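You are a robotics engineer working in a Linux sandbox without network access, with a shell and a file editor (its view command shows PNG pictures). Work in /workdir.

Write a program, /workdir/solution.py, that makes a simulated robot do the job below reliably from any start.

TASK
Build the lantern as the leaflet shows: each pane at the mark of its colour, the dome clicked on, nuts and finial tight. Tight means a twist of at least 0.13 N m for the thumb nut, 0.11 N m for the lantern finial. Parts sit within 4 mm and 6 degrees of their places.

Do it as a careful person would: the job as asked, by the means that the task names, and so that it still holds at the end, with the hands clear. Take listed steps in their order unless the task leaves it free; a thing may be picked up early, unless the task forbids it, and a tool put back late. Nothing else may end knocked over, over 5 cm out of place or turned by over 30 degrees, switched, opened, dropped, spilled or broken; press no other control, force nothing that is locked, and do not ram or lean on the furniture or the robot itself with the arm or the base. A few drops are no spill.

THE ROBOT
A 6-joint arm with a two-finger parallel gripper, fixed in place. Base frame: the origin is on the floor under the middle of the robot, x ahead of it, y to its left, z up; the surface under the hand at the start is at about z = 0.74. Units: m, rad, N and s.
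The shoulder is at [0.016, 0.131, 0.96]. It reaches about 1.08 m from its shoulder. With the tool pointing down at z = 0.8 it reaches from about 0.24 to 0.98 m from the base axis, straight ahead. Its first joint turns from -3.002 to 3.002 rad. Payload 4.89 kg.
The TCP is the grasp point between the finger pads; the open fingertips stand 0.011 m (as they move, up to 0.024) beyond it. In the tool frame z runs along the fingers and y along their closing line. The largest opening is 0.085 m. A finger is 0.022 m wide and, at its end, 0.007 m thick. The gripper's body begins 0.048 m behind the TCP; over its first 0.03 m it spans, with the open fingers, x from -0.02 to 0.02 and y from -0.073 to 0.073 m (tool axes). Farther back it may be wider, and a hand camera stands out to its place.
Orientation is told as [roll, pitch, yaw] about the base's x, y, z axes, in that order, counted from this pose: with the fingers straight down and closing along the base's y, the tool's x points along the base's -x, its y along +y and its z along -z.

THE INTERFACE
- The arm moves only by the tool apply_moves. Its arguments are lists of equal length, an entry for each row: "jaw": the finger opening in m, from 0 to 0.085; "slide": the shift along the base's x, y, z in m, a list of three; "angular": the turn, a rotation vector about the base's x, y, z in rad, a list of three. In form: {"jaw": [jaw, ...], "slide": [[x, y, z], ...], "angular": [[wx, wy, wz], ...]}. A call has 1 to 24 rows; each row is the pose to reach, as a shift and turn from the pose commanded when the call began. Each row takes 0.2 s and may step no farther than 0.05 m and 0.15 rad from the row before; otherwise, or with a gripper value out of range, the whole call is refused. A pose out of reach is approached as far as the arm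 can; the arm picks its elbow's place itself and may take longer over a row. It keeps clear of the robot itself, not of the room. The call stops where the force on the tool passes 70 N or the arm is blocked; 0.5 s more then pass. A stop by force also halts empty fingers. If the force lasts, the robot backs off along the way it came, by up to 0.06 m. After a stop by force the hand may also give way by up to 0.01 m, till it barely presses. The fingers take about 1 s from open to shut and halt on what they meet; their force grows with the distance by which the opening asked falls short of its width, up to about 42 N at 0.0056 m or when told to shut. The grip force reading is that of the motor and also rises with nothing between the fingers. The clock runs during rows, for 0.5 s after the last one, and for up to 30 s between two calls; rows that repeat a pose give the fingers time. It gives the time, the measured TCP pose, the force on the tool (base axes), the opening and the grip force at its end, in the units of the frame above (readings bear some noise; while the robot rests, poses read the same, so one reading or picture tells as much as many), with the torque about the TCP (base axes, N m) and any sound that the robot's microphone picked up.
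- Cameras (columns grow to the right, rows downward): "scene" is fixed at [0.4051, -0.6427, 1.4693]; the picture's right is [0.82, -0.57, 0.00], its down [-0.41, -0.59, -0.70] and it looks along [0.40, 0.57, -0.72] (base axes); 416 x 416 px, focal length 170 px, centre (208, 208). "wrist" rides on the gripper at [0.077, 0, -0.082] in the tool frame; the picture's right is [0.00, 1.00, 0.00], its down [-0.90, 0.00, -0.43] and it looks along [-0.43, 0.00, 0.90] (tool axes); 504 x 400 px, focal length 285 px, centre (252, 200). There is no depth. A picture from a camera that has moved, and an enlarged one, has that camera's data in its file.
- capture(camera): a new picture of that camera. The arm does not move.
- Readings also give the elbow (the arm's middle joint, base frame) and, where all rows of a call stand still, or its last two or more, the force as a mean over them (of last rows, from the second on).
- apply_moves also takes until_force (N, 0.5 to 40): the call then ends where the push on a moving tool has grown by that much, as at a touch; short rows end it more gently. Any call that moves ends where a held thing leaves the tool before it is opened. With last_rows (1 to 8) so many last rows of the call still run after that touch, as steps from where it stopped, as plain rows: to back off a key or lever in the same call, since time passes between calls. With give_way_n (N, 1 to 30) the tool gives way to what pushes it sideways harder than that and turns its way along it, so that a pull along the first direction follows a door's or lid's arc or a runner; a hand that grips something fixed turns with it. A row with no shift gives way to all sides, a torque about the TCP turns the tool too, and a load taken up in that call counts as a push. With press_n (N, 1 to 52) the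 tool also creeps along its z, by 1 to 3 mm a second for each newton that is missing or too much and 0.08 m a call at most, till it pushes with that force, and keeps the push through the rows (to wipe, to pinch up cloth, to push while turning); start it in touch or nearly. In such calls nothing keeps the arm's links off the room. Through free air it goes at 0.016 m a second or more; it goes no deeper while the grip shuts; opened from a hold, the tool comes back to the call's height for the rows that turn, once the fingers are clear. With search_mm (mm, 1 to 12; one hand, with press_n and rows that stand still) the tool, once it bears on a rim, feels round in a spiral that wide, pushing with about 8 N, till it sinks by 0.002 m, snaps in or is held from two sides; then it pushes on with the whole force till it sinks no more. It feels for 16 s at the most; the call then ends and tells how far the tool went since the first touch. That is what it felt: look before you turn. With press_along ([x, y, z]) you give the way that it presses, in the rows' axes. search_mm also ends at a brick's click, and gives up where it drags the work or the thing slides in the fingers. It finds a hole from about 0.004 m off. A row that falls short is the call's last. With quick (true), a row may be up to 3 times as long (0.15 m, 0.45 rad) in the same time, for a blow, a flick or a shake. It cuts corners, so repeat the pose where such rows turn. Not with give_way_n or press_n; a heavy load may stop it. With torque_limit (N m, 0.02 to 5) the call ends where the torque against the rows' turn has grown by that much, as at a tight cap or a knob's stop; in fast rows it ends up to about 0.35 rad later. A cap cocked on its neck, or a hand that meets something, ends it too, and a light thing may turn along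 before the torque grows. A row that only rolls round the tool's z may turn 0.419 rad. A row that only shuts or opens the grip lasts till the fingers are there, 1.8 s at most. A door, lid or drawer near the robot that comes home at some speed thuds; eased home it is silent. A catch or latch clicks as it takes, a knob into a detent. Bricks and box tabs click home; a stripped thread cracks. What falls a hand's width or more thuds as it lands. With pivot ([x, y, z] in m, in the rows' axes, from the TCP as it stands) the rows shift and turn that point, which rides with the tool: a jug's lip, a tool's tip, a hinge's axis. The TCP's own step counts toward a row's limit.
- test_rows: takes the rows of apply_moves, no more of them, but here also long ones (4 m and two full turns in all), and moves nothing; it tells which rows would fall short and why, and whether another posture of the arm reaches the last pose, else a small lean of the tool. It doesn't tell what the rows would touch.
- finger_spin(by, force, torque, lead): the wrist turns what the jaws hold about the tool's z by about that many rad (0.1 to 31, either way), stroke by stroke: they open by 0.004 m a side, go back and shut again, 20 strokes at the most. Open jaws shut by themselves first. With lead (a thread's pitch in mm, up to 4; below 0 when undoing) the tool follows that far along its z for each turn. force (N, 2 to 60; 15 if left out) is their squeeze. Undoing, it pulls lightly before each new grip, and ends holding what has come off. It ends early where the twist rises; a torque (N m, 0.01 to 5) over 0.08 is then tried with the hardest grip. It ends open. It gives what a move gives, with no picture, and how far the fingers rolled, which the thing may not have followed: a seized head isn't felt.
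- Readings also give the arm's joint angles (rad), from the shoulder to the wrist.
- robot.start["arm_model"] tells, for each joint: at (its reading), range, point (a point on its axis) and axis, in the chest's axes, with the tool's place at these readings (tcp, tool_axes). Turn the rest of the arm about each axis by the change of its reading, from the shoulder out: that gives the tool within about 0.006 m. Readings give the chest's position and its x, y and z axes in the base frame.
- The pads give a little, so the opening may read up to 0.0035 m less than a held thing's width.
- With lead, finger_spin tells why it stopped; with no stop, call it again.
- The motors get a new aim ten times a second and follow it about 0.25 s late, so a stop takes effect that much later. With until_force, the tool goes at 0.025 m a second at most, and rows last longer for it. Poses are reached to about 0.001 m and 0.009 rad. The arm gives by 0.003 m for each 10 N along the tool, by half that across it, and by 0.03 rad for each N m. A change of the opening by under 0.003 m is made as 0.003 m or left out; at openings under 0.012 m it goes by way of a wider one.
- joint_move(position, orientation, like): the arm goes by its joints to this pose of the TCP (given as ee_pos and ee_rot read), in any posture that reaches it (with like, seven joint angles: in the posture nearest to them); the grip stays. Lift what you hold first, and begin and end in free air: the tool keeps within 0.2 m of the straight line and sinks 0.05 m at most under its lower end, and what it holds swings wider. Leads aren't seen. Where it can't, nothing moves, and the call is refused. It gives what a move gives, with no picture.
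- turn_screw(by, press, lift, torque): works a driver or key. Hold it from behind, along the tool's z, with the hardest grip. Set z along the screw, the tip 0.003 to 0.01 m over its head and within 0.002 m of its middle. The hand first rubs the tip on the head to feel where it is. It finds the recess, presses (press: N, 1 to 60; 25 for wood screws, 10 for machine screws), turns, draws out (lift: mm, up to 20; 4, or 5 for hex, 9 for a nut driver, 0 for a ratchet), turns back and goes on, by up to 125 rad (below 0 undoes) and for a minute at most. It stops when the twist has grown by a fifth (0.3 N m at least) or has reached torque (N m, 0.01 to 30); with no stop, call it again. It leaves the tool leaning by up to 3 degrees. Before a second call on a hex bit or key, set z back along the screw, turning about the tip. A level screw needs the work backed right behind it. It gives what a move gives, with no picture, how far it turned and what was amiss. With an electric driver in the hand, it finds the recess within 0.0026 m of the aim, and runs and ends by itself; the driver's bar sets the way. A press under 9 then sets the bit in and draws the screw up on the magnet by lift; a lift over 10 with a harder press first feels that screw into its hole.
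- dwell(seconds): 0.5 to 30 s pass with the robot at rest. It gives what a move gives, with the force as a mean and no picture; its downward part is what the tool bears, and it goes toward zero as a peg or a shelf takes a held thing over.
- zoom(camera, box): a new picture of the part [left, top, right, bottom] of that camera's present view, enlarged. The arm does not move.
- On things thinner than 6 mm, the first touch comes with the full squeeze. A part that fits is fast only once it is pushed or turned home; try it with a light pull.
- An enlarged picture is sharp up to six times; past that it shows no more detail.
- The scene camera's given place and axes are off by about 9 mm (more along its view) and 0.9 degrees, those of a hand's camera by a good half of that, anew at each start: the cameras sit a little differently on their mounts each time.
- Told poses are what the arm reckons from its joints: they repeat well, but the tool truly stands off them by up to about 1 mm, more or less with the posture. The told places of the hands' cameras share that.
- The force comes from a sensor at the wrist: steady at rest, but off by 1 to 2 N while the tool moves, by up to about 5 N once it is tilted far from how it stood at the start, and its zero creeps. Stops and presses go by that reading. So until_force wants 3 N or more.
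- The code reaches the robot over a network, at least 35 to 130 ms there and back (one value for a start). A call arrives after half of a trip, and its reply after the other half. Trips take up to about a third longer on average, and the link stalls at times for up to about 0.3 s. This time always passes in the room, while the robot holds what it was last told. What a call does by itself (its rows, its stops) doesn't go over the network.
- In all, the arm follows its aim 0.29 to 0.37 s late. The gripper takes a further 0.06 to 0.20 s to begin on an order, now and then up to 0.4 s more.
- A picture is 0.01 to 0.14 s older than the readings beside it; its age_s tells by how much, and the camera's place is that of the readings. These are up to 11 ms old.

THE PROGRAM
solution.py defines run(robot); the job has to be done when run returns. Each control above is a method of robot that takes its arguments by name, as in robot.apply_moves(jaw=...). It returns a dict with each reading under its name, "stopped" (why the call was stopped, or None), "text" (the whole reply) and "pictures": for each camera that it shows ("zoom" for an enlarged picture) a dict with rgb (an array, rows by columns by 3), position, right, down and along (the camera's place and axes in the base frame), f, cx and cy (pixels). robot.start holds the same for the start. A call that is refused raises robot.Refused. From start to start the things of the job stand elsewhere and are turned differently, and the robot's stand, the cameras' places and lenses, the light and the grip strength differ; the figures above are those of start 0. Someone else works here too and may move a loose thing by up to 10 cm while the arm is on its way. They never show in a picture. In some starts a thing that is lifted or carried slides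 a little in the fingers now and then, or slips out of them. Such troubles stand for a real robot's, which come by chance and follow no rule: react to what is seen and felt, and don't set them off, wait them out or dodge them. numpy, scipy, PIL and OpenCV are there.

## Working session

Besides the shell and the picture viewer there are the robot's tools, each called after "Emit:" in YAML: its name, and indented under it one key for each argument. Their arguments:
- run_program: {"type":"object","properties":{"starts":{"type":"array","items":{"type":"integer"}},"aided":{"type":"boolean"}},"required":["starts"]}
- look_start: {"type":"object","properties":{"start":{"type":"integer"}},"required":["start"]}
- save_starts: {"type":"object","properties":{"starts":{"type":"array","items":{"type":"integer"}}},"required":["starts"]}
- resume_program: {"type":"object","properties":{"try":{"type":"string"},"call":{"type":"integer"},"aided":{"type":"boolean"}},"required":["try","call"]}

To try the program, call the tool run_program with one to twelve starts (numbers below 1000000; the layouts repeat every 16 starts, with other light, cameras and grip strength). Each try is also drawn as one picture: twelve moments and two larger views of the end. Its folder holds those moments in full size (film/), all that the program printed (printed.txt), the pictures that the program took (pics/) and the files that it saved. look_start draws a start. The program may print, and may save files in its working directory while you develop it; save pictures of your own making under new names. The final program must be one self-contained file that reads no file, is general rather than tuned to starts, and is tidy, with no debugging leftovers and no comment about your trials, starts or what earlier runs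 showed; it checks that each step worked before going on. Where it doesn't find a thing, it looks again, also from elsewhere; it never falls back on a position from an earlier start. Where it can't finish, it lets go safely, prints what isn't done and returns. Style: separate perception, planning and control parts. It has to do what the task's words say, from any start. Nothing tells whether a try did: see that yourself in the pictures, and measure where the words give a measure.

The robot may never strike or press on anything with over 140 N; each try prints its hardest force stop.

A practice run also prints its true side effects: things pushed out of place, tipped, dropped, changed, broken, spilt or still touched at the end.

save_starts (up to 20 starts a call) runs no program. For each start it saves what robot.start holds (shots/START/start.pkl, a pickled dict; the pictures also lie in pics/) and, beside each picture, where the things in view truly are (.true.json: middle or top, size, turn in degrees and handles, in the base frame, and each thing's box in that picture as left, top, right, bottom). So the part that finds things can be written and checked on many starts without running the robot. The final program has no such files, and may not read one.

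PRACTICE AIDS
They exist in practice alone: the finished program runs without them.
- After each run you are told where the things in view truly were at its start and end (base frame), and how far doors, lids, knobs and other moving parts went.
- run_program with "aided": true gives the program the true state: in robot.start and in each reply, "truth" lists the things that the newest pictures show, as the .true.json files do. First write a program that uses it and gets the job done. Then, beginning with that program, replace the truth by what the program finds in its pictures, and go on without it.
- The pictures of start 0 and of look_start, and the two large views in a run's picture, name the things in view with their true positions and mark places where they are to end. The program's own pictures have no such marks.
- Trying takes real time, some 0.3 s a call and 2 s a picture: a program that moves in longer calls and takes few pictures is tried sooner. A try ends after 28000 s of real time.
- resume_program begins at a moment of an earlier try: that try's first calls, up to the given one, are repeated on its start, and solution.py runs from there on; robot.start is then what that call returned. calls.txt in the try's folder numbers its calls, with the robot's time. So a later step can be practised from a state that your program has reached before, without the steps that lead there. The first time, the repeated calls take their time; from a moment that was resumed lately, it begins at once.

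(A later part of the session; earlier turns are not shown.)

```bash
cd /workdir && sed -n 281,540p src/b_find.py
```

```text
        points = [point for point in (floor.blobs(unexplained()) if small else [])
                  if all(np.linalg.norm(point - other) > 5 * MM for other in tried)]
        tried += points
        guesses = [(*identify(views_of(views, point, 3), point, small, tall), point) for point in points]
        for thing, score, point in sorted(guesses, key=lambda guess: -guess[1]):
            if score > 0.1 and any(map(missing, small)) and is_new(thing.middle):
                if score < 0.85 or not missing(thing.shape):
                    thing, score = identify(closer(point), point, list(filter(missing, small)), tall)
                if score > 0.55 and is_new(thing.middle):
                    found.append(thing)
    return found


def find_dome(views, table, known, closer):
    """The dome's pose, whether it stands, leans on something or lies; None if it does not show."""
    def edges_at(at):
        return [outline_edges(view, DOME, at).within(view.clear(hidden_by)) for view in near]

    floor, hidden_by = FloorMap(views, table.height), solids_of(known)
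    for guess in floor.matches(DOME, [0], floor.covered_on(table, hidden_by), 2):
        near = closer(guess[:3, 3], 0.12)
        stands, *tipped = fit_resting(near, DOME, guess[:3, 3], 0.04, hidden_by)
        fits = [fit_edges(edges_at, fit.pose, [0.15] * 3 + [0.01] * 3, 6 * MM) for fit in tipped]
        best = max(fits, key=lambda fit: fit.share)
        if max(best.share, stands.share) > 0.6:
            return stands.pose if stands.share > best.share - 0.05 else tipped_ahead(best.pose)
    return None


def colour_patch(view, colour, table, hidden_by):
    """The mask of the largest patch of a colour that lies over the table and is no known thing."""
    mask = view.likeness(colour) * view.clear(hidden_by) > 0.5
    mask[mask] = table.at(table.top, view.on_plane(np.argwhere(mask)[:, ::-1] + 0.5, table.height))
    return largest_patch(ndimage.binary_closing(mask, iterations=3))


def patch_middle(view, patch, z):
    """Where a patch is, taken at that height, and its area there."""
    middle = view.on_plane(np.argwhere(patch)[:, ::-1].mean(axis=0, keepdims=True) + 0.5, z)[0]
    return middle, patch.sum() / view.scale(middle) ** 2


def match_pane(views, patches, start, turns, shifts, hidden_by):
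    """The pose at which a pane best covers these patches, by a narrowing random search. It begins
    with the pane's middle at start, and turns and shifts it only about and along the marked axes."""
    def overlap():
        points, common, union = middles[:, None] + face @ axes.transpose(0, 2, 1), 0.0, 1.0
        for view, patch, mask in zip(views, patches, masks):
            slant = abs(axes[:, :, 0] @ unit(start[:3, 3] - view.pose[:3, 3])) + 0.05
            area = 52 * 100 * slant * (MM * view.scale(start[:3, 3])) ** 2
            covered, clear = (area[:, None] * sample(mask, view.project(points)).mean(axis=1)).T
            common, union = common + covered, union + clear + patch.sum() - covered
        return common / union

    def scatter(spread, marked):
        return random.normal(0, spread, middles.shape) * marked @ start[:3, :3].T

    face = box([0], np.linspace(-22, 22, 5), np.linspace(-45, 45, 9)) * MM
    masks = [np.dstack([patch, view.clear(hidden_by)]) for view, patch in zip(views, patches)]
    random, middles = np.random.default_rng(0), np.tile(start[:3, 3], (4000, 1))
    axes = rotation(scatter(2.0, turns)) @ start[:3, :3]
    for spread in np.geomspace(1, 0.08, 12):
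        middles = middles + scatter(0.012 * spread, shifts)
        axes = rotation(scatter(0.25 * spread, turns)) @ axes
        best = np.argsort(-overlap())[:100].repeat(20)
        middles, axes = middles[best], axes[best]
    return pose(middles[0], axes[0]) @ pose(-PANE.height / 2 * UP)


def settled(at, height):
    """A loose pane's pose with its top end uppermost, and square on the table if it nearly is so."""
    at = at if at[2, 2] > 0 else at @ PANE_END_FOR_END
    steepest = at[:3, abs(at[2, :3]).argmax()]
    turn = rotation_between(steepest * np.sign(steepest[2]), UP)
    if np.linalg.norm(turn) < 3 * DEG:
        middle = pose(Thing(PANE, at).middle)
        at = middle @ pose(axes=rotation(turn)) @ inverse(middle) @ at
    above = Thing(PANE, at).vertices[:, 2].min() - height
    return shifted(at, -above * UP) if above < 2.5 * MM else at


def fit_loose_pane(views, colour, table, known, middle, hidden_by):
    """Fits a pane near that middle: turned any way, or tipped over in the slot of a rack."""
    def against_table(at):
        return [outline_edges(view, PANE, at).within(view.clear(hidden_by)) for view in views]

    def all_round(at):
        return [visible_edges(view, PANE, at, blockers)[0].within(view.clear()) for view in views]

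    near = [thing for thing in known if np.linalg.norm(thing.position - middle) < 0.3]
    blockers = [planes_of(solid) for solid in solids_of(near)]
    patches = [colour_patch(view, colour, table, hidden_by) for view in views]
    ways, fits = [(pose(middle), np.ones(3), np.ones(3))], []
    for rack in near:
        aside, along, above = transform(inverse(rack.pose), middle)
        if rack.shape is RACK and abs(aside) < 0.07:
            ways.append((rack.pose @ pose([0, along, above]), np.array([1, 0, 0]), np.array([0, 1, 1])))
    for start, turns, shifts in ways:
        at = match_pane(views, patches, start, turns, shifts, hidden_by)
        for edges_at, reach in ((against_table, 5 * MM), (all_round, 2 * MM)):
            fit = fit_edges(edges_at, at, np.r_[0.1 * turns + 0.01, 0.01 * shifts + 0.3 * MM], reach,
                            pose(Thing(PANE, at).middle, start[:3, :3]))
            at = fit.pose
        fits.append(fit)
    return max(fits, key=lambda fit: fit.share)


def find_pane(views, table, known, colour, closer):
    """The pose of a loose pane, whether it lies, stands or leans; None if none shows."""
    hidden_by = solids_of(known)
    patches = [(view, colour_patch(view, colour, table, hidden_by)) for view in views]
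    seen = [patch_middle(view, patch, table.height + 0.03) for view, patch in patches if patch.any()]
    middle, area = max(seen, key=lambda entry: entry[1], default=(None, 0.0))
    views = closer(middle) if area > 0.025 ** 2 else []
    if len(views) < 2:
        return None
    fit = fit_loose_pane(views, colour, table, known, middle, hidden_by)
    return settled(fit.pose, table.height) if fit.share > 0.6 and fit.count > 50 else None


def fit_thing(views, thing, radius, hidden_by):
    """Fits a thing that should be within radius of where it was."""
    if thing.seat:
        return fit_raised(views[0], thing.shape, thing.pose, radius, hidden_by)
    if thing.shape is PANE:
        return fit_raised(views[0], PANE, thing.pose, 3 * MM, hidden_by)
    if thing.shape is CAGE:
        return fit_cage(views, [thing.pose], radius, hidden_by)
    if thing.shape is RACK:
        return fit_rack(views, thing.pose, radius, hidden_by)
    fit = fit_on_table(views, thing.shape, [thing.pose], radius, hidden_by)
    if thing.shape in SMALL_PARTS and (fit.share < 0.85 or not thing.upright):     # it may rest otherwise
        below = np.r_[thing.middle[:2], thing.vertices[:, 2].min()]
        other = max(fit_resting(views, thing.shape, below, radius, hidden_by), key=lambda fit: fit.share)
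        if other.share > max(fit.share + (0.1 if thing.upright else 0.03), 0.7):
            return other
    return fit


def fit_in_hand(view, shape, hold, lifted):
    """Fits a held part. While it rests its height is known; once lifted it may have
    slid up or down. The crown, held at its rim, may also have turned any way, and a pane that
    is held by its edges may have swung."""
    def edges_at(at):
        return visible_edges(view, shape, at, fingers)

    def fit_from(start):
        if shape is CROWN:
            fits = [fit_edges(edges_at, start @ standing((0, 0, 0), turn * DEG),
                              [2 * DEG] * 3 + [2 * MM, 0.6 * MM, 2 * MM], 4 * MM, pads) for turn in (0, -3, 3)]
            return max(fits, key=lambda fit: fit.count)
        if shape is PANE:
            return fit_edges(edges_at, start, (0, 3 * DEG, 0, 3 * MM, 0.3 * MM, 3 * MM), 3 * MM, pads)
        spread = (0.15 * MM, 0.15 * MM, 2 * MM) if lifted else (1.5 * MM, 0.6 * MM, 0.1 * MM)
        return fit_edges(edges_at, start, (0, 0.3 * DEG, 0, *spread), 2 * MM, pads)

    fingers = [planes_of(transform(view.tool, solid)) for solid in finger_solids(view.opening)]
    expected, pads = view.tool @ hold, view.tool @ pose([0, 0, 0.012])
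    best = fit_from(expected)
    for slide in (0, -5, 5, -10, 10) if lifted else ():
        start = shifted(expected, slide * MM * UP)
        nearby = np.arange(-2.5, 2.6, 0.5)[:, None] * MM * UP
        fit = fit_from(shifted(start, best_shift(edges_at(start), start[:3, 3], nearby, 0.5 * MM)[0]))
        if fit.share > best.share + 0.05:
            best = fit
    return best


class Scene:
    """What is known of the table and of the things on it."""

    def __init__(self, height):
        self.height = height
        self.floor = None
        self.things = []
        self.held = None        # the thing in the hand
        self.hold = None        # and its pose in the tool frame

    @property
    def cage(self):
        return self.all(CAGE)[0]

    @property
    def walls(self):
        return np.zeros((0, 3)) if self.floor is None else self.floor.walls

    def all(self, shape):
        return [thing for thing in self.things if thing.shape is shape]

    def on(self, seat):
        return [thing for thing in self.things if thing.seat is seat]

    def is_vacant(self, seat, place):
        return all(np.linalg.norm(thing.position - place[:3, 3]) > 0.025 for thing in self.on(seat))

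    def family(self, thing):
        """All that stands on the table in one piece with this thing."""
        return [other for other in self.things if other.root is thing.root]

    def carried(self, thing):
        """The solids of all that a thing on the table carries, in its frame."""
        return [transform(inverse(thing.pose), solid) for other in self.family(thing)
                if other is not thing for solid in other.solids]

    def move(self, thing, to):
        """Notes a thing's new pose; what it carries goes along."""
        change = to @ inverse(thing.pose)
        for carried in self.on(thing):
            self.move(carried, change @ carried.pose)
        thing.pose = to

    def refit(self, thing, views, radius=0.012):
        """Updates a thing's pose from new views; returns whether they show it there."""
        fit = fit_thing(views, thing, radius, self.hiding(views[0], thing))
        if fit.share < (0.8 if thing.shape is STUD else 0.5) or fit.count < 20:
            return False
        self.move(thing, fit.pose)
        return True

    def shows(self, thing, view):
        """Whether the view shows a thing where it is thought to be."""
        is_pane = thing.shape is PANE
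        if is_pane and pane_colour(view, thing.pose) != thing.colour:
            return False
        if is_pane and thing.seat is self.cage:     # the posts hide its edges
            return True
        share, play = (0.75, 4 * MM) if is_pane else (0.5, 2.5 * MM)
        fit = fit_thing([view], thing, 3 * MM, self.hiding(view, thing))
        return fit.share > share and fit.count > 30 and apart(fit.pose, thing.pose) < play

    def strays(self, views):
        """The small parts on the table that are not where these views should show them."""
        def is_gone(thing):
            near = views_of(views, thing.middle, 3)
            return bool(near) and fit_on_table(near, thing.shape, [thing.pose], 3 * MM,
                                               self.hiding(near[0], thing)).share < 0.45

        return [thing for thing in self.things
                if thing.shape in SMALL_PARTS and not thing.seat and thing is not self.held and is_gone(thing)]

    def hiding(self, view, thing):
        """The solids of the other things that may stand in front of this one, but for thin rods."""
        solids, eye = [], view.pose[:3, 3]
        for other in self.things:
            if other is not thing and other is not self.held:
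                gap = np.linalg.norm((other.position - thing.position)[:2])
                if gap < other.shape.radius + thing.shape.radius + np.linalg.norm((eye - thing.position)[:2]):
                    solids += [solid for solid in other.solids if np.ptp(solid[:, :2], axis=0).max() > 6 * MM]
        return solids
```

```bash
cd /workdir && cat src/c_kin.py src/c_plan.py
```

```text
# ======================================================================
# Planning
# ======================================================================

class Kinematics:
    """Where the arm's links lie for a pose of the tool, in its starting posture."""

    STRETCH_MARGIN = 4 * MM
    ROLL_MARGIN = 0.15

    def __init__(self, start):
        model = start["arm_model"]
        points = np.array(model["point"]) + start["chest position"]
        across, tool_z = np.array(model["axis"][1]), np.array(model["axis"][6])

        def span(v, without):
            return np.linalg.norm(v - (v @ without) * without)

        self.shoulder = points[0]
        self.upper_arm = span(points[3] - points[1], across)
        self.forearm = span(points[4] - points[3], across)
        self.side = (points[6] - points[0]) @ across
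        self.wrist = span(points[6] - points[5], tool_z)
        self.tool = (np.array(model["tcp"]) + start["chest position"] - points[5]) @ tool_z
        self.roll_limit = model["range"][6][1]

    def polar(self, point):
        offset = np.asarray(point)[:2] - self.shoulder[:2]
        return np.linalg.norm(offset), bearing(offset)

    def at_polar(self, radius, angle, z):
        return self.shoulder * [1, 1, 0] + radius * level(angle) + z * UP

    def heading(self, point):
        """The bearing of the arm's plane when the wrist is above this point."""
        radius, angle = self.polar(point)
        return angle - np.arcsin(min(self.side / radius, 1.0))

    def links(self, tool):
        """Returns the stretch from shoulder to wrist, the roll of the last joint,
        and the elbow and three wrist joints as points."""
        along = tool[:3, 2]
        hand_root = tool[:3, 3] - self.tool * along
        across = level(self.heading(hand_root) + np.pi / 2)
        outward = unit(np.cross(along, across))
        bend = hand_root - self.wrist * outward
        forearm_end = bend - self.side * across
        line = forearm_end - self.shoulder
        stretch = np.linalg.norm(line)
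        part = (stretch ** 2 + self.upper_arm ** 2 - self.forearm ** 2) / (2 * stretch)
        rise = np.sqrt(max(self.upper_arm ** 2 - part ** 2, 0.0))
        elbow = self.shoulder + (part * line + rise * np.cross(line, across)) / stretch
        roll = np.arctan2(-outward @ tool[:3, 1], -outward @ tool[:3, 0])
        return stretch, roll, np.array([elbow, forearm_end, bend, hand_root])

    def spare_reach(self, tool):
        return self.upper_arm + self.forearm - self.STRETCH_MARGIN - self.links(tool)[0]

    def reaches(self, tool, care=1.0):
        """Whether the arm reaches a pose; care scales the margins that it keeps to its limits."""
        stretch, roll, joints = self.links(tool)
        meets_stand = any(self.polar(joint)[0] < 0.17 + 0.02 * care and joint[2] < self.shoulder[2] + 0.1
                          for joint in joints[1:])
        return (0.16 < stretch <= self.upper_arm + self.forearm - care * self.STRETCH_MARGIN
                and abs(roll) < self.roll_limit - care * self.ROLL_MARGIN
                and self.polar(tool[:3, 3])[0] > 0.21 + 0.01 * care and not meets_stand)

    def is_near(self, point):
        """Whether the fingers reach from straight above what stands at this point."""
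        return self.spare_reach(pose(point + 0.15 * UP, FINGERS_DOWN)) > 0

    def drawn_in(self, tool, spare=0.0):
        """The pose, brought towards the arm's base as far as its reach demands."""
        inward = -level(self.polar(tool[:3, 3])[1])
        for _ in range(8):
            lack = spare - self.spare_reach(tool)
            if lack <= 0:
                break
            tool = shifted(tool, inward * (lack + 0.2 * MM))
        return tool

    def between(self, a, b, count):
        """Poses from a to b, round the arm's base, turning as the last joint allows."""
        def coordinates(p):
            swing = rotation_between(-UP, p[:3, 2])
            yaw = bearing(-(rotation(-swing) @ p[:3, 0]))
            return np.r_[self.polar(p[:3, 3]), p[2, 3], wrap(yaw - self.heading(p[:3, 3])), swing]

        poses = []
        for c in np.linspace(coordinates(a), coordinates(b), count):
            point = self.at_polar(*c[:3])
            poses.append(pose(point, rotation(c[4:]) @ tool_axes(self.heading(point) + c[3])))
        return poses


def spheres(start, end, radius):
    """A row of overlapping spheres between two points, all given in mm."""
    count = 1 + int(np.ceil(np.linalg.norm(np.subtract(end, start)) / (1.3 * radius)))
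    return np.c_[np.linspace(start, end, count), np.full(count, radius)] * MM


class Body:
    """The hand and what it holds, as spheres in the tool frame."""

    def __init__(self, opening, load=None):
        y, tip = opening / 2 / MM, fingertip_depth(opening) / MM
        knuckle = (44 + 0.4 * y, -33 - 0.25 * y)
        finger = np.vstack(
            [spheres((x, y + 3.5, tip - 4), (x, y + 3.5, tip - 38), 4) for x in (-7, 0, 7)]
            + [spheres((x, y + 8, tip - 15), (x, y + 8, tip - 36), 6) for x in (-3, 3)]
            + [spheres((x, y + 12, tip - 44), (x, *knuckle), 11) for x in (-4, 4)]
            + [spheres((x, y + 8, tip - 50), (x, 12, -58), 9) for x in (-11, 11)]
            + [spheres((0, *knuckle), (0, 30, -85), 16)])
        self.spheres = np.vstack([
            finger, finger * [1, -1, 1, 1],
            spheres((0, -20, -74), (0, 20, -74), 26), spheres((0, 0, -110), (0, 0, -230), 44),
            spheres((83, -4, -94), (83, 4, -94), 24), spheres((45, 0, -115), (70, 0, -112), 15)])
        self.load = np.zeros((0, 3)) if load is None else load


ARM_RADIUS = 0.062
WRIST_DROP = 0.074  # how far the forearm's end may stand below its joint
TIGHT = 1.5 * MM    # the least clearance for fingers that work close to a part


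class Obstacles:
    """What stands on and around the table, as a cloud of points."""

    FAR = 0.04

    def __init__(self, kinematics, scene, ignore=()):
        self.kinematics, self.height = kinematics, scene.height
        self.tree = cKDTree(np.vstack([scene.walls, np.zeros(3)] + [
            transform(thing.pose, thing.shape.surface) for thing in scene.things
            if thing not in ignore and thing is not scene.held]))

    def distance(self, points, radii=0.0):
        reach = self.FAR + np.max(radii)
        return np.min(self.tree.query(points, distance_upper_bound=reach)[0] - radii, initial=self.FAR)

    def clearance(self, tool, body):
        """The smallest gap, up to FAR, between any obstacle and the arm, hand or load."""
        joints = self.kinematics.links(tool)[2]
        arm = np.vstack([np.linspace(joints[0], joints[1], 7), joints[2:]])
        centres, radii = transform(tool, body.spheres[:, :3]), body.spheres[:, 3]
        above_table = centres[:, 2] - radii - self.height
        fingertips = body.spheres[:, 2] > -20 * MM
        if above_table[fingertips].min() < 0.5 * MM:
            return 0.0
        small = radii < 12 * MM
        return min(self.distance(arm, ARM_RADIUS), arm[:, 2].min() - WRIST_DROP - self.height,
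                   above_table[~fingertips].min(),
                   self.distance(centres[small], radii[small]), self.distance(centres[~small], radii[~small]),
                   self.distance(transform(tool, body.load)))

    def least(self, poses, body, enough=0.0, care=1.0):
        """The smallest clearance along poses; zero if one is out of reach or not clear enough."""
        if not all(self.kinematics.reaches(p, care) for p in poses):
            return 0.0
        gap = self.FAR
        for p in poses:
            gap = min(gap, self.clearance(p, body))
            if gap <= enough:
                return 0.0
        return gap

    def hides(self, eye, points):
        """Whether something stands between the eye and any of these points."""
        return any(self.distance(np.linspace(eye, p + 0.012 * unit(eye - p), 60)) < 5 * MM for p in points)


def route(obstacles, start, goal, body):
    """A clear way from start to goal: up, round the arm's base, and down. If the hand has no
    room to turn on that way, it is drawn in first; if it has none to rise, it backs out first."""
    def way_out(end, back, z, inward):
        free = drawn_back(end, back)
        raised = free if z is None else kinematics.drawn_in(shifted(free, max(z - free[2, 3], 0) * UP), 5 * MM)
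        drawn_in = shifted(raised, -inward * level(kinematics.polar(raised[:3, 3])[1]))
        return [p for a, b in ((end, free), (free, raised), (raised, drawn_in)) for p in straight(a, b)[1:]]

    kinematics = obstacles.kinematics
    room = min(obstacles.clearance(start, body), obstacles.clearance(goal, body))
    count = 2 * len(straight(start, goal))
    heights = np.arange(max(start[2, 3], goal[2, 3]), obstacles.height + 0.56, 0.03)
    for (back, share), inward, z in product(((0, 0.7), (0.06, 0.7), (0, 0.4)), (0.0, 0.06, 0.14), [None, *heights]):
        margin = min(0.02, share * room)
        out, home = way_out(start, back, z, inward), way_out(goal, back, z, inward)[::-1]
        across = [kinematics.drawn_in(p, MM) for p in kinematics.between(out[-1], home[0], count)[1:-1]]
        if (obstacles.least(across[2:-2:2], body, 0.015 if count > 8 else margin, care=0.3)
                and obstacles.least(out + across[:2] + across[-2:] + home, body, margin, care=0.3)):
            return out + across + home + [goal]
    raise Trouble("there is no clear way")


def aimed(point, distance, yaw, lean, ray):
    """The tool pose that shows the point along this ray of the camera."""
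    axes = tool_axes(yaw, lean)
    eye = point - distance * unit(axes @ CAMERA_MOUNT[:3, :3] @ [*ray, 1])
    return pose(eye - axes @ CAMERA_MOUNT[:3, 3], axes)


def survey_poses(kinematics, outline, height):
    """Three sweeps over the table; between them they show all of it that is in reach."""
    for radius, above, lean, angles in ((0.42, 0.40, -0.15, range(-80, 160, 30)),
                                        (0.74, 0.36, -0.10, range(140, -100, -20)),
                                        (0.80, 0.36, 0.35, range(-70, 150, 20))):
        for angle in np.array(angles) * DEG:
            point = kinematics.at_polar(radius, angle, height + above)
            if cv2.pointPolygonTest(outline, point[:2].tolist(), True) > 0.06:
                yield kinematics.drawn_in(pose(point, tool_axes(angle, lean)), 5 * MM)


def calibration_poses(kinematics, point):
    """Views of the cage from all sides, in the picture's middle and near its borders."""
    for yaw, lean, distance, *ray in ((0, -0.1, 0.48, 0, -0.25), (0, 0.15, 0.33, 0, -0.3),
                                      (0.5, -0.1, 0.37, 0.42, -0.25), (1.5, -0.1, 0.33, 0, -0.3),
                                      (2.6, -0.2, 0.34, 0, -0.25), (0, -0.1, 0.37, -0.42, -0.25),
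                                      (-1.5, -0.1, 0.33, 0, -0.3), (-2.6, -0.2, 0.34, 0, -0.25)):
        yield kinematics.drawn_in(aimed(point, distance, kinematics.heading(point) + yaw, lean, ray), 0.01)


def free_spots(kinematics, scene, near, radius=0.0):
    """Bare places on the table in easy reach, with room for a part of that radius, the nearest first."""
    floor = scene.floor
    taken = floor.footprint(solids_of(thing for thing in scene.things if thing is not scene.held))
    room = floor.distance_to(~(floor.bare & floor.top) | taken)
    spots = np.array([kinematics.at_polar(radius, angle, scene.height)
                      for radius in np.arange(0.40, 0.76, 0.05) for angle in np.arange(-80, 140, 5) * DEG])
    space = floor.at(room, spots)
    cost = np.linalg.norm(spots - near, axis=1) - 6 * np.minimum(space, 0.11)
    return [spots[k] for k in np.argsort(cost) if space[k] > max(0.05, radius + 0.015)]


def slide_inward(kinematics, scene, thing, longest, suffices):
    """The shortest clear slide of a thing towards the arm that suffices, or None."""
    others = Obstacles(kinematics, scene, scene.family(thing))
    surface = transform(thing.pose, thing.shape.surface)
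    inward = kinematics.polar(thing.position)[1] + np.pi
    for distance in np.arange(4 * MM, longest, 2 * MM):
        for turn in np.array([0, 15, -15, 30, -30, 45, -45]) * DEG:
            shift = distance * level(inward + turn)
            if suffices(shift) and others.distance(surface + shift) > 5 * MM:
                return shift
    return None


def cage_slide(kinematics, scene):
    """The slide of the cage that lets the fingers work on all of it from above; None if it
    needs none or has no room."""
    def spare_reach(shift):
        return min(kinematics.spare_reach(pose(point + shift, FINGERS_DOWN)) for point in work)

    cage = scene.cage
    work = [transform(slot_pose(cage, side), 0.22 * UP) for side in range(len(SIDE_COLOURS))]
    work += [transform(cage.pose, point) for point in [stud + 0.19 * UP for stud in STUDS] + [0.31 * UP]]
    if spare_reach(0) > 2 * MM:
        return None
    return slide_inward(kinematics, scene, cage, 0.15, lambda shift: spare_reach(shift) > 7 * MM)


def rack_slide(kinematics, scene, pane):
    """A slide of its rack that brings a pane nearer and leaves the rack about in its place, or None."""
    def gain(shift):
        return kinematics.polar(pane.position)[0] - kinematics.polar(pane.position + shift)[0]

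    for wanted in (0.039, 0.032, 0.024, 0.015):
        shift = slide_inward(kinematics, scene, pane.seat, 0.043, lambda shift: gain(shift) > wanted)
        if shift is not None:
            return shift
    return None


SQUARE_ON = 80 * DEG    # fingers that lean more than this to a part's axis cannot stand it up


def opening_for(width, by_edges):
    return min(width + (0.007 if by_edges else 0.018), 0.085)


@dataclass
class Grasp:
    """A way to hold a part."""
    tool: np.ndarray        # the tool's pose in the part's frame
    width: float
    lean: float             # between the fingers and the part's axis
    approach: float         # the length of the last, straight stretch
    final: bool             # whether the part can be assembled with it
    by_edges: bool = False  # whether it spans a pane's width

    @property
    def opening(self):
        return opening_for(self.width, self.by_edges)


def droop_of(thing):
    """How far a lying part's axis points below the level."""
    return max(0.0, lean_of(thing.pose) - 90 * DEG)


def fingertip_corners(width, by_edges):
    outside = opening_for(width, by_edges) / 2 + 7 * MM
    return box((-PAD_HALF_WIDTH, PAD_HALF_WIDTH), (-outside, outside), [fingertip_depth(width)])


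def off_the_table(thing, tool, corners):
    """A tool pose in a thing's frame, raised till these corners of the tool clear the table."""
    above_table = transform(thing.pose @ tool, corners)[:, 2].min() - thing.vertices[:, 2].min()
    return shifted(tool, thing.pose[2, :3] * max(0.0, 0.8 * MM - above_table))


def grasp_of(thing, yaw, lean, lower=0.0):
    """The grasp from this side of the part, with the fingertips clear of its foot and of the table."""
    width, height, past = np.array(thing.shape.grip) * MM - [0, lower, 0]
    by_edges = thing.shape is PANE and abs(np.cos(yaw)) > 0.5
    if by_edges:
        width, past = 52 * MM, MM if abs(lean) > SQUARE_ON else past
    tool = drawn_back(pose(height * UP, tool_axes(yaw, lean)), fingertip_depth(width) - past)
    corners = fingertip_corners(width, by_edges)
    tool = shifted(tool, UP * max(0.0, 1.5 * MM - transform(tool, corners)[:, 2].min()))
    approach = thing.shape.height - height - lower + past + 0.022
    return Grasp(off_the_table(thing, tool, corners), width, abs(lean), approach, lean == 0 and not by_edges, by_edges)


def end_grasp(thing, side, lean, past):
    """The grasp that spans a lying part from end to end; it serves to lay the part elsewhere."""
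    width = thing.shape.height
    tips = pose(thing.middle, tool_axes(bearing(thing.pose[:3, 2]) + side * np.pi / 2, lean))
    tool = inverse(thing.pose) @ drawn_back(tips, fingertip_depth(width) - past)
    return Grasp(off_the_table(thing, tool, fingertip_corners(width, False)), width, np.pi / 2, 0.05, False)


def collar_grasp(angle, flip):
    """The crown is too wide for the fingers; they pinch its collar."""
    tips = pose(COLLAR_RADIUS * level(angle) + (CROWN_PLATE + 2 * MM) * UP, tool_axes(angle + np.pi / 2 + flip))
    return Grasp(drawn_back(tips, fingertip_depth(5 * MM)), 5 * MM, 0.0, 0.06, True)


def grasps_of(thing, heading):
    """All grasps of a part, in groups from the most to the least welcome."""
    if thing.shape is CROWN:
        grasps = [collar_grasp(at * DEG, flip) for at in np.arange(0, 360, 22.5) for flip in (0, np.pi)]
        return [sorted(grasps, key=lambda grasp: abs(wrap(bearing(-(thing.pose @ grasp.tool)[:3, 0]) - heading)))]
    if not thing.upright and thing.shape is not PANE:
        square, aslant = (0,), (13, -13)
        is_long = thing.shape.height > 0.05     # tilted pads miss the body of a short part
        by_ends = [[end_grasp(thing, side, lean * DEG, past * MM) for lean in (0, 20, 35, 50) for side in (1, -1)]
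                   for past in (8, 3) if abs(thing.pose[2, 2]) < 0.1]
        return [[grasp_of(thing, yaw + aside * DEG, np.cos(yaw) * (lean * DEG + droop_of(thing)))
                 for yaw in (0, np.pi) for lean in leans for aside in asides]
                for leans, asides in (((45,), square), ((60, 30), square), ((45, 60, 30), aslant * is_long),
                                      ((90, 105, 120, 135), square), ((90, 105, 120, 135), aslant))] + by_ends
    turns = np.array([0, 180, 90, -90] if thing.shape is PANE else range(-165, 181, 15)) * DEG
    turns = sorted(turns, key=lambda turn: abs(wrap(thing.yaw + turn - heading)))
    if not thing.upright:       # a pane is least apt to swing when held near its middle
        return [[grasp_of(thing, turn, sign * lean * DEG, lower) for sign in (1, -1) for turn in turns]
                for leans in ((75, 65, 55, 45, 30, 15), (90,)) for lower in (0.03, 0.0) for lean in leans]
    straight_down = [grasp_of(thing, turn, 0.0) for turn in turns]
    return [[grasp for grasp in straight_down if grasp.final]] + [
        [grasp_of(thing, turn, sign * lean * DEG) for sign in (1, -1) for turn in turns]
        for lean in (15, 30, 40, 50, 60)]


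def best_of(candidates, clearance, ample=0.012):
    """The first candidate with ample clearance, else the first with about the most; None if none is clear."""
    best, most = None, 0.0
    for candidate in candidates:
        gap = clearance(candidate)
        if gap >= ample:
            return candidate
        if gap > 1.1 * most:
            best, most = candidate, gap
    return best


def lift_of(thing):
    """How far a part must rise straight up before it is free."""
    return RACK_HEIGHT - RACK_FLOOR + 0.012 if thing.shape is PANE else 0.015


def choose_grasp(obstacles, thing, can_set_down):
    """The most welcome grasp that is in reach and clear of everything, or None."""
    def clearance(grasp):
        tool = thing.pose @ grasp.tool
        way_in = straight(drawn_back(tool, grasp.approach), tool)
        if not kinematics.reaches(kinematics.drawn_in(shifted(way_in[0], 0.2 * UP), 5 * MM)):
            return 0.0
        gap = obstacles.least(way_in, Body(grasp.opening), TIGHT)
        gap = gap and min(gap, obstacles.least([shifted(tool, lift_of(thing) * UP)], Body(grasp.width)))
        return gap if gap and (grasp.final or can_set_down(grasp)) else 0.0

    kinematics = obstacles.kinematics
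    for group in grasps_of(thing, kinematics.heading(thing.position)):
        grasp = best_of(group, clearance)
        if grasp:
            return grasp
    return None


def pinches_of(thing, shift):
    """Grasps to slide a thing by: a rack's wall from above, or one of the cage's leading posts,
    low down and from outside."""
    def pinch(point, width, yaw, lean):
        tips = pose(point, tool_axes(yaw, lean * DEG))
        return Grasp(drawn_back(tips, fingertip_depth(width) - 8 * MM), width, abs(lean) * DEG, 0.05, False)

    if thing.shape is RACK:
        return [pinch([0, side * y, RACK_HEIGHT - 6 * MM], RACK_WALL, yaw, sign * lean) for lean in range(0, 60, 10)
                for y in (0, 0.05, 0.1, 0.132) for side, sign, yaw in product((1, -1), (1, -1), (90 * DEG, -90 * DEG))]
    leading = sorted(POSTS, key=lambda post: -(thing.pose[:3, :3] @ post) @ shift)[:4]
    return [pinch(post + 0.05 * UP, POST_WIDTH, bearing(-post), lean) for post in leading for lean in (45, 55, 35)]


def choose_pinch(kinematics, scene, thing, shift):
    def clearance(grasp):
        tool, body = thing.pose @ grasp.tool, Body(grasp.opening)
        way_in = straight(drawn_back(tool, grasp.approach), tool)
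        return min(everything.least(way_in, body, TIGHT), others.least([shifted(p, shift) for p in way_in], body))

    everything, others = Obstacles(kinematics, scene), Obstacles(kinematics, scene, scene.family(thing))
    return best_of(pinches_of(thing, shift), clearance, 5 * MM)


def choose_stroke(obstacles, thing):
    """For a part that is wedged in: a pose in which the shut fingertips rest on it with their edge,
    and the shift that draws it into the open. None if there is no such stroke."""
    def gain(shift):
        gaps = [obstacles.distance(surface + share * shift) for share in (0.0, 0.2, 0.4, 0.7, 1.0)]
        nearer = kinematics.polar(middle)[0] - kinematics.polar(middle + shift)[0]
        is_clear = min(gaps) > min(gaps[0], 6 * MM) - MM
        return is_clear * (gaps[-1] - gaps[0] + 0.15 * nearer - 0.1 * np.linalg.norm(shift))

    def clearance(tool):
        return obstacles.least([shifted(tool, s) for s in (0.05 * UP, 0.02 * UP, 0 * UP, shift / 2, shift)], body, TIGHT)

    kinematics, middle, body = obstacles.kinematics, thing.middle, Body(0.0)
    surface = transform(thing.pose, thing.shape.surface)
    top = surface[surface[:, 2] > surface[:, 2].max() - MM]
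    touch = top[np.linalg.norm(top - middle, axis=1).argmin()]
    lengths = (0.03, 0.06, 0.1) if thing.shape is PANE else (0.03,)
    shifts = sorted((length * level(a * DEG) for length in lengths for a in range(0, 360, 15)), key=gain)
    for shift in filter(lambda shift: gain(shift) > 0, shifts[:-7:-1]):
        tips = [pose(touch, tool_axes(bearing(-shift) + turn * DEG, lean * DEG))
                for lean in (0, 15, 30, 45, 60) for turn in (0, 30, -30, 60, -60, 90, -90, 180)]
        tool = best_of([p @ pose([0.8 * -PAD_HALF_WIDTH, 0, -fingertip_depth(0)]) for p in tips], clearance, 5 * MM)
        if tool is not None:
            return tool, shift
    return None


def spun(at, count=24):
    return [at @ standing((0, 0, 0), k * 2 * np.pi / count) for k in range(count)]


def can_stand_up(thing, grasp):
    return grasp.lean - droop_of(thing) < SQUARE_ON


def is_open_above(obstacles, spot):
    above = pose(spot, tool_axes(obstacles.kinematics.heading(spot)))
    return obstacles.least([shifted(above, z * UP) for z in (0.03, 0.1)], Body(0.05), 0.01) > 0


def ways_to_rest(obstacles, thing, grasp, spot):
    """Groups of poses in which a part may be let go on a spot: on its foot, at worst a little
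    aslant, or else on its side and turned so that the next grasp can stand it up."""
    if can_stand_up(thing, grasp):
        return [[resting(thing.shape, spot, yaw * DEG, tilt) for yaw in range(0, 360, 15)]
                for tilt in np.unique(droop_of(thing) * np.array([0, 0.5, 1]))]
    tilt = min(thing.shape.tilts, key=lambda tilt: abs(tilt - lean_of(thing.pose)))
    inward = obstacles.kinematics.heading(spot) + np.pi
    lying = [Thing(thing.shape, resting(thing.shape, spot, inward + turn, tilt)) for turn in (0.5, -0.5, 1.0, -1.0)]
    return [[way for laid in lying if choose_grasp(obstacles, laid, partial(can_stand_up, laid))
             for way in spun(laid.pose, 2)]]


def choose_placing(obstacles, targets, hold, opening, rise):
    """Of these poses for a held part, the one that the hand can best bring it to from rise above it."""
    def clearance(target):
        tool = target @ inverse(hold)
        return obstacles.least([tool, shifted(tool, rise * UP), drawn_back(tool, max(rise, 0.03))], body, TIGHT)

    def awkwardness(target):
        tool = target @ inverse(hold)
        return abs(wrap(bearing(tool[:3, 1]) - np.pi / 2 - obstacles.kinematics.heading(tool[:3, 3])))

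    body = Body(opening)
    return best_of(sorted(targets, key=awkwardness), clearance)
```

```bash
cd /workdir && cat src/d_hand.py; sed -n 1,290p src/e_job.py
```

```text
# ======================================================================
# Control
# ======================================================================

class Hand:
    """Moves the tool, works the fingers and takes pictures with the hand camera."""

    ROWS_PER_CALL = 24
    GIVE = 0.4 * MM     # of the arm, for each newton along the fingers

    def __init__(self, robot, camera):
        self.robot, self.camera = robot, camera
        self.jaw = min(robot.start["width"], 0.085)
        self.bias = np.zeros(3)     # between the tool's told place and its camera's
        self.catch = None           # the last sound of the dome's catch: "snap" shut or "pop" open
        self.read(robot.start)

    def listen(self, reply):
        self.heard = reply["text"].partition("heard:")[2].partition("\n")[0]
        self.catch = [self.catch, *re.findall("snap|pop", self.heard)][-1]
        return reply

    def read(self, reply):
        self.reply, self.width = self.listen(reply), max(reply["width"], 0.0)
        axes = Rotation.from_euler("xyz", reply["ee_rot"]).as_matrix() @ FINGERS_DOWN
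        self.pose = pose(reply["ee_pos"] + self.bias, axes)
        return reply

    def call(self, rows, **options):
        """Runs through these poses in one call; returns why it stopped early, or None."""
        reply = self.robot.apply_moves(
            jaw=[float(self.jaw)] * len(rows),
            slide=[(p[:3, 3] - self.pose[:3, 3]).tolist() for p in rows],
            angular=[rotation_vector(p[:3, :3] @ self.pose[:3, :3].T).tolist() for p in rows],
            **options)
        stopped = self.read(reply)["stopped"]
        if stopped and "left the tool" in stopped:
            raise Trouble("a part slipped out of the fingers")
        if "leant on something" in reply["text"]:
            raise Trouble("the arm met something")
        return stopped

    def run(self, rows, **options):
        for first in range(0, len(rows), self.ROWS_PER_CALL):
            stopped = self.call(rows[first:first + self.ROWS_PER_CALL], **options)
            if stopped:
                return stopped
        return None

    def follow(self, path, step=0.04):
        """Moves through free air along a path, starting and ending gently."""
        path = [self.pose] + path
        lengths = [max(np.linalg.norm(b[:3, 3] - a[:3, 3]) / step,
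                       np.linalg.norm(rotation_vector(b[:3, :3] @ a[:3, :3].T)) / 0.13, 1e-6)
                   for a, b in zip(path, path[1:])]
        marks = np.r_[0, np.cumsum(lengths)]
        paces = np.r_[0.4, np.ones(int(marks[-1])), 0.5, 0.2]
        rows = []
        for at in np.cumsum(paces) / paces.sum() * marks[-1]:
            k = min(np.searchsorted(marks, at), len(lengths)) - 1
            rows.append(blend(path[k], path[k + 1], (at - marks[k]) / lengths[k]))
        stopped = self.run(rows + [path[-1]])
        if stopped or np.linalg.norm(self.pose[:3, 3] - path[-1][:3, 3]) > 8 * MM:
            raise Trouble(f"the arm stopped short ({stopped})")

    def go(self, goal, step=0.04):
        self.follow([goal], step)

    def settle(self, goal):
        """Goes to a pose close by as exactly as the arm can."""
        self.go(goal, 0.015)
        if np.linalg.norm(self.pose[:3, 3] - goal[:3, 3]) > 0.45 * MM:
            self.call([goal] * 2)

    def feel(self, goal, force=4.0, step=1.5 * MM):
        """Creeps straight to goal; returns whether a touch ended the move."""
        return self.run(straight(self.pose, goal, step)[1:] + [goal], until_force=force) is not None

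    def press(self, force, **options):
        """Pushes along the fingers, then eases off."""
        self.call([self.pose] * 10, press_n=force, **options)
        for _ in range(4):
            push = -np.dot(self.reply["ft_force"], self.pose[:3, 2])
            if push > 4:
                self.call([drawn_back(self.pose, push * self.GIVE)] * 3)

    def spin(self, way, torque):
        """Screws what the fingers hold on (way 1) or off (way -1), for a minute at most. Returns how
        far the fingers rolled and whether the twist reached that torque."""
        reply = self.read(self.robot.finger_spin(by=31 * way, force=15, torque=torque, lead=way * THREAD_PITCH_MM))
        self.jaw = self.width
        if "crack" in self.heard:
            raise Impasse("a thread cracked")
        return abs(reply["fingers rolled"]), "rose to the torque" in (reply["stopped"] or "")

    def set_jaw(self, opening):
        if abs(opening - self.jaw) > MM:
            self.jaw = opening
            self.call([self.pose] * 2)

    def look(self, points=None):
        """A view by the hand camera, enlarged on these points if any are given."""
        if points is None:
            name, reply = "wrist", self.robot.capture(camera="wrist")
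        else:
            name, reply = "zoom", self.robot.zoom(camera="wrist", box=self.box_around(points))
        view = View(self.listen(reply)["pictures"][name], self.camera, self.width)
        self.bias += 0.3 * (view.tool[:3, 3] - self.pose[:3, 3])
        self.pose = view.tool
        return view

    def box_around(self, points):
        lens = View(self.robot.start["pictures"]["wrist"], self.camera)
        pixels = lens.project(points, self.pose @ CAMERA_MOUNT @ self.camera.correction)
        low, high = np.clip([pixels.min(axis=0) - 8, pixels.max(axis=0) + 8], 0, lens.size)
        size = lens.size * np.clip(max((high - low) / lens.size), 0.2, 1.0)
        corner = np.clip((low + high - size) / 2, 0, lens.size - size)
        return [int(v) for v in np.r_[corner, corner + size]]


TURNS = np.array([0, 1, -1, 2, -2, 3, -3, 4, -4, 5, -5]) * 0.5
OVERRUN = 7 * MM    # how far below its place a part is lowered if it meets nothing
LEAST_TURN = 15     # a nut that comes tight in fewer radians is cocked on its thread


class Worker:
    """The skills: looking round, fetching things and setting them down."""

    def __init__(self, robot):
        self.robot = robot
        self.camera = Camera()
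        self.hand = Hand(robot, self.camera)
        self.kinematics = Kinematics(robot.start)
        self.scene = Scene(NOMINAL_TABLE_HEIGHT)
        self.grasp = None           # how the held part was taken
        self.taken_from = None      # and what carried it before
        self.slid = []              # the things that were slid over the table

    def obstacles(self, *ignore):
        return Obstacles(self.kinematics, self.scene, ignore)

    def body(self):
        scene = self.scene
        if scene.held is None:
            return Body(self.hand.jaw)
        return Body(self.hand.width, transform(scene.hold, thinned(scene.held.shape.surface, 8 * MM)))

    def travel(self, goal):
        self.hand.follow(route(self.obstacles(), self.hand.pose, goal, self.body()),
                         0.03 if self.scene.held else 0.045)

    def rise(self, height=0.26):
        """Lifts the hand straight up, above the parts on the table."""
        tool = self.hand.pose
        lack = self.scene.height + height - tool[2, 3]
        if lack > 0:
            self.hand.follow([self.kinematics.drawn_in(p, MM) for p in straight(tool, shifted(tool, lack * UP))], 0.03)

    def look(self, points=None):
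        view = self.hand.look(points)
        if self.scene.held:
            view.load = [transform(view.tool @ self.scene.hold, solid) for solid in self.scene.held.shape.solids]
        return view

    def survey(self):
        self.hand.set_jaw(0.0)
        outline = table_outline(self.robot.start["pictures"]["scene"], self.scene.height)
        views = []
        for station in survey_poses(self.kinematics, outline, self.scene.height):
            if self.obstacles().least([station], self.body(), 0.02):
                self.travel(station)
                views.append(self.look())
        return views

    def measure_table(self):
        """Finds the table's height by a light touch of the fingertips."""
        hand, scene = self.hand, self.scene
        spot = free_spots(self.kinematics, scene, hand.pose[:3, 3])[0]
        down = pose(spot + fingertip_depth(0) * UP, tool_axes(self.kinematics.heading(spot)))
        self.travel(shifted(down, 0.3 * UP))
        hand.go(shifted(down, 0.02 * UP))
        if not hand.feel(shifted(down, -0.02 * UP), step=MM):
            raise Trouble("the table is not where it should be")
        scene.height = hand.pose[2, 3] - fingertip_depth(0)
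        hand.go(shifted(down, 0.3 * UP))

    def get_bearings(self):
        """Surveys the table, calibrates the hand camera and finds all the parts."""
        scene = self.scene
        views = self.survey()
        self.camera.learn_table_colour(views)
        scene.floor = FloorMap(views, scene.height)
        scene.things = find_leaflet(views, scene.floor)
        self.measure_table()
        cage = find_cage(views, FloorMap(views, scene.height))
        if cage is None:
            raise Trouble("the cage does not show")
        scene.things.append(Thing(CAGE, cage))
        close = []
        for station in calibration_poses(self.kinematics, cage[:3, 3] + FLOOR_HEIGHT * UP):
            if self.obstacles().least([station], self.body(), 0.02):
                self.travel(station)
                close.append(self.look(transform(cage, CAGE.solids[0])))
        cage = Thing(CAGE, calibrate(self.camera, close, cage))
        scene.floor = FloorMap(views, scene.height)
        studs = [Thing(STUD, at, seat=cage) for at in stud_poses(cage)]
        scene.things = [cage, *studs, *find_leaflet(views, scene.floor)]
        self.take_stock(views)

    def hides_its_place(self):
        """The crown fills the picture's middle and one side; other parts leave the view free."""
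        return self.scene.held is not None and self.scene.held.shape is CROWN

    def observe(self, points, distance, directions, subject=()):
        """An enlarged view of the points, from the first of these directions (yaw, lean)
        that is in reach and unhindered; None if there is none."""
        middle = (points.min(axis=0) + points.max(axis=0)) / 2
        obstacles, others, body = self.obstacles(), self.obstacles(*subject), self.body()
        beside = -0.45 * np.sign(self.scene.hold[1, 3]) if self.hides_its_place() else 0.0
        for farther in (1.0, 1.3):
            for yaw, lean in directions:
                station = aimed(middle, farther * distance, yaw, lean, (beside, -0.27))
                if (obstacles.least([station], body, 0.025)
                        and not others.hides((station @ CAMERA_MOUNT)[:3, 3], [middle])):
                    self.travel(station)
                    return self.look(points)
        return None

    def close_views(self, point):
        """Views of a small place from two sides."""
        heading = self.kinematics.heading(point)
        views = [self.observe(point + disc(40, 0, 50), 0.33,
                              [(heading + side * turn, lean) for lean in (0.15, 0.4, 0.65) for turn in (1.0, 0.4)])
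                 for side in (1, -1)]
        return [view for view in views if view]

    def side_views(self, thing):
        """Enlarged views of a thing, one after another from different sides."""
        heading = self.kinematics.heading(thing.position)
        if thing.shape is PANE and thing.seat:
            facing = thing.yaw if np.cos(thing.yaw - heading) > 0 else thing.yaw + np.pi
            sides = [[(facing + turn, lean) for lean in (0.55, 0.7, 0.4)] for turn in (0, 0.4, -0.4, np.pi)]
        else:
            sides = [[(heading + side * turn, lean) for lean in (0.1, 0.4, 0.65) for turn in (1.2, 0.5)]
                     for side in (1, -1)]
        for directions in sides:
            view = self.observe(surround(thing, 0.012), 0.22 + 1.2 * thing.shape.radius, directions,
                                self.scene.family(thing))
            if view:
                yield view

    def views_around(self, point, radius=0.2, leans=(-0.1, 0.15, 0.4, 0.65), turns=(1.7, 0.8)):
        """Views of the table round a point, from three sides."""
        self.hand.set_jaw(0.0)
        heading = self.kinematics.heading(point)
        sides = [[(heading + side * turn, lean) for lean in leans for turn in turns] for side in (1, 0, -1)]
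        views = [self.observe(point + disc(radius / MM, 0, 50), 0.26 + radius, directions, self.scene.things)
                 for directions in sides]
        return [view for view in views if view]

    def all_round_views(self, point, radius=0.08):
        """Views from above and from aslant, so that they show a part however it stands."""
        return self.views_around(point, radius) + self.views_around(point, radius, (0.55, 0.4, 0.7), (1.0, 0.6))

    def read_rack(self, rack):
        """Looks at a rack from the front and notes which panes it holds."""
        scene = self.scene
        away = rack.yaw if level(rack.yaw) @ rack.position > 0 else rack.yaw + np.pi
        for turns in ((0, -0.3, 0.3), (0.5, -0.5, np.pi)):
            view = self.observe(transform(rack.pose, np.vstack([RACK.vertices, RACK_LOAD])), 0.4,
                                [(away + turn, lean) for lean in (0.55, 0.7, 0.4) for turn in turns],
                                scene.family(rack))
            if view and scene.refit(rack, [view]):
                places = [pocket_pose(rack, index) for index in range(len(RACK_POCKETS))]
                seen = [Thing(PANE, at, pane_colour(view, at), rack) for at in places]
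                scene.things = [t for t in scene.things if t.seat is not rack] + [t for t in seen if t.colour]
                return

    # ---------------------------------------------------------------- fetching

    def locate(self, thing, views):
        """Looks in these views for a thing, and for small parts that were knocked off their places.
        Returns the thing's pose, or None."""
        scene = self.scene
        lost = [thing] + [other for other in scene.strays(views) if other is not thing]
        known = [other for other in scene.things if other is not scene.held and other.root not in lost]
        wanted = [other.shape for other in lost if other.shape is not DOME]
        at = None
        for new in find_things(views, scene.floor, known, wanted, self.close_views):
            old = next(other for other in lost if other.shape is new.shape)
            lost.remove(old)
            if old is thing:
                at = new.pose
            else:
                old.pose = new.pose
                known.append(old)
        if thing.shape is CAGE:
            return find_cage(views, FloorMap(views, scene.height), scene.carried(thing))
        if thing.shape is DOME:
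            return find_dome(views, scene.floor, known, self.all_round_views)
        if thing.shape is PANE:
            return find_pane(views, scene.floor, known, thing.colour, self.all_round_views)
        return at

    def search(self, thing):
        """Looks for a thing that is not where it was: nearby first, then all over the table.
        If it is not found it is forgotten."""
        scene = self.scene
        thing = thing.root
        self.rise()
        nearby = self.all_round_views if thing.shape is PANE else self.views_around
        for look_round in (partial(nearby, np.r_[thing.position[:2], scene.height], 0.2), self.survey):
            found = self.locate(thing, look_round())
            if found is not None:
                if thing.shape in (CAGE, RACK):
                    found = min(spun(found, 2), key=lambda at: apart(at, thing.pose))
                scene.move(thing, found)
                return
        if thing.shape is not CAGE:
            scene.things = [other for other in scene.things if other.root is not thing]
        raise Trouble(f"the {thing} is nowhere to be seen")

    def take_stock(self, views):
        """Finds the parts that are not known yet, and reads the racks."""
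        scene = self.scene
        lacking, strays = list(KIT), scene.strays(views)
        scene.things = [thing for thing in scene.things if thing not in strays]
        for thing in scene.things:
            if thing.shape in lacking:
                lacking.remove(thing.shape)
        scene.things += find_things(views, scene.floor, scene.things, lacking, self.close_views)
        if len(scene.all(PANE)) < len(SIDE_COLOURS):
            for rack in scene.all(RACK):
                self.read_rack(rack)

    def sight(self, thing, view, radius):
        """Updates a thing's pose from this view, or else from views of what carries it, or else
        by a search. Returns whether it is about where it was thought to be."""
        expected = thing.pose
        if (view and self.scene.refit(thing, [view], radius)
                or any(self.scene.refit(thing.root, [other]) for other in self.side_views(thing.root))):
            return apart(expected, thing.pose) < 8 * MM
        self.search(thing)
        return False

    def find_grasp(self, thing, plan):
        """The grasp that plan() gives, if need be once the thing has been made easier to get at."""
        for remedy in (self.reconsider, self.draw_out) * 3:
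            grasp = plan()
            if grasp:
                return grasp
            remedy(thing)
        raise Trouble(f"no grasp reaches the {thing}")

    def reach_for(self, thing, plan):
        """Brings the open hand to just short of the grasp that plan() gives, and returns that grasp."""
        for _ in range(4):
            grasp = self.find_grasp(thing, plan)
            self.hand.set_jaw(grasp.opening)
            self.travel(drawn_back(thing.pose @ grasp.tool, grasp.approach))
            if thing.seat:
                there = self.sight(thing.seat, self.look(), 4 * MM)
            else:
                there = self.sight(thing, self.look(surround(thing, 0.012)), 0.012)
            if there:
                if apart(self.hand.pose, drawn_back(thing.pose @ grasp.tool, grasp.approach)) > 0.012:
                    self.travel(drawn_back(thing.pose @ grasp.tool, grasp.approach))
                return grasp
        raise Trouble(f"the {thing} does not stay put")

    def close_on(self, thing, grasp):
        hand, tool = self.hand, thing.pose @ grasp.tool
        hand.settle(drawn_back(tool, grasp.approach - 0.012))
        if hand.feel(tool, 6.0, 4 * MM):
            raise Trouble(f"the fingers met something on their way to the {thing}")
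        hand.settle(tool)
        hand.set_jaw(0.0)
        if not max(grasp.width - 4.5 * MM, 1.5 * MM) < hand.width < grasp.width + 2 * MM:
            raise Trouble(f"the {thing} is not between the fingers")

    def pick_up(self, thing):
        hand, scene = self.hand, self.scene

        def can_set_down(grasp):
            return self.resting_place(thing, inverse(grasp.tool), grasp) is not None

        grasp = self.reach_for(thing, lambda: choose_grasp(self.obstacles(thing), thing, can_set_down))
        self.grasp, self.taken_from, thing.seat = grasp, thing.seat, None
        self.close_on(thing, grasp)
        scene.held, scene.hold = thing, inverse(grasp.tool)
        self.check_hold(lifted=False)
        hand.go(shifted(hand.pose, lift_of(thing) * UP), 0.012)

    def slide(self, thing, shift):
        """Slides the cage or a rack over the table."""
        hand, scene = self.hand, self.scene
        grasp = self.reach_for(thing, lambda: choose_pinch(self.kinematics, scene, thing, shift))
        self.close_on(thing, grasp)
        before = hand.pose
        hand.feel(shifted(before, shift), 30.0, 3 * MM)
        scene.move(thing, shifted(thing.pose, (hand.pose - before)[:3, 3] * [1, 1, 0]))
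        self.slid.append(thing)
        hand.go(shifted(hand.pose, -unit(shift) * MM))
        hand.set_jaw(grasp.opening)
        hand.go(drawn_back(hand.pose, grasp.approach), 0.02)
        self.sight(thing, None, 0.012)

    def reconsider(self, thing):
        """For a thing that no grasp reaches: a pane's rack is slid nearer, once, a pane that lies
        is tried by its other end, and any other thing gets a closer look."""
```

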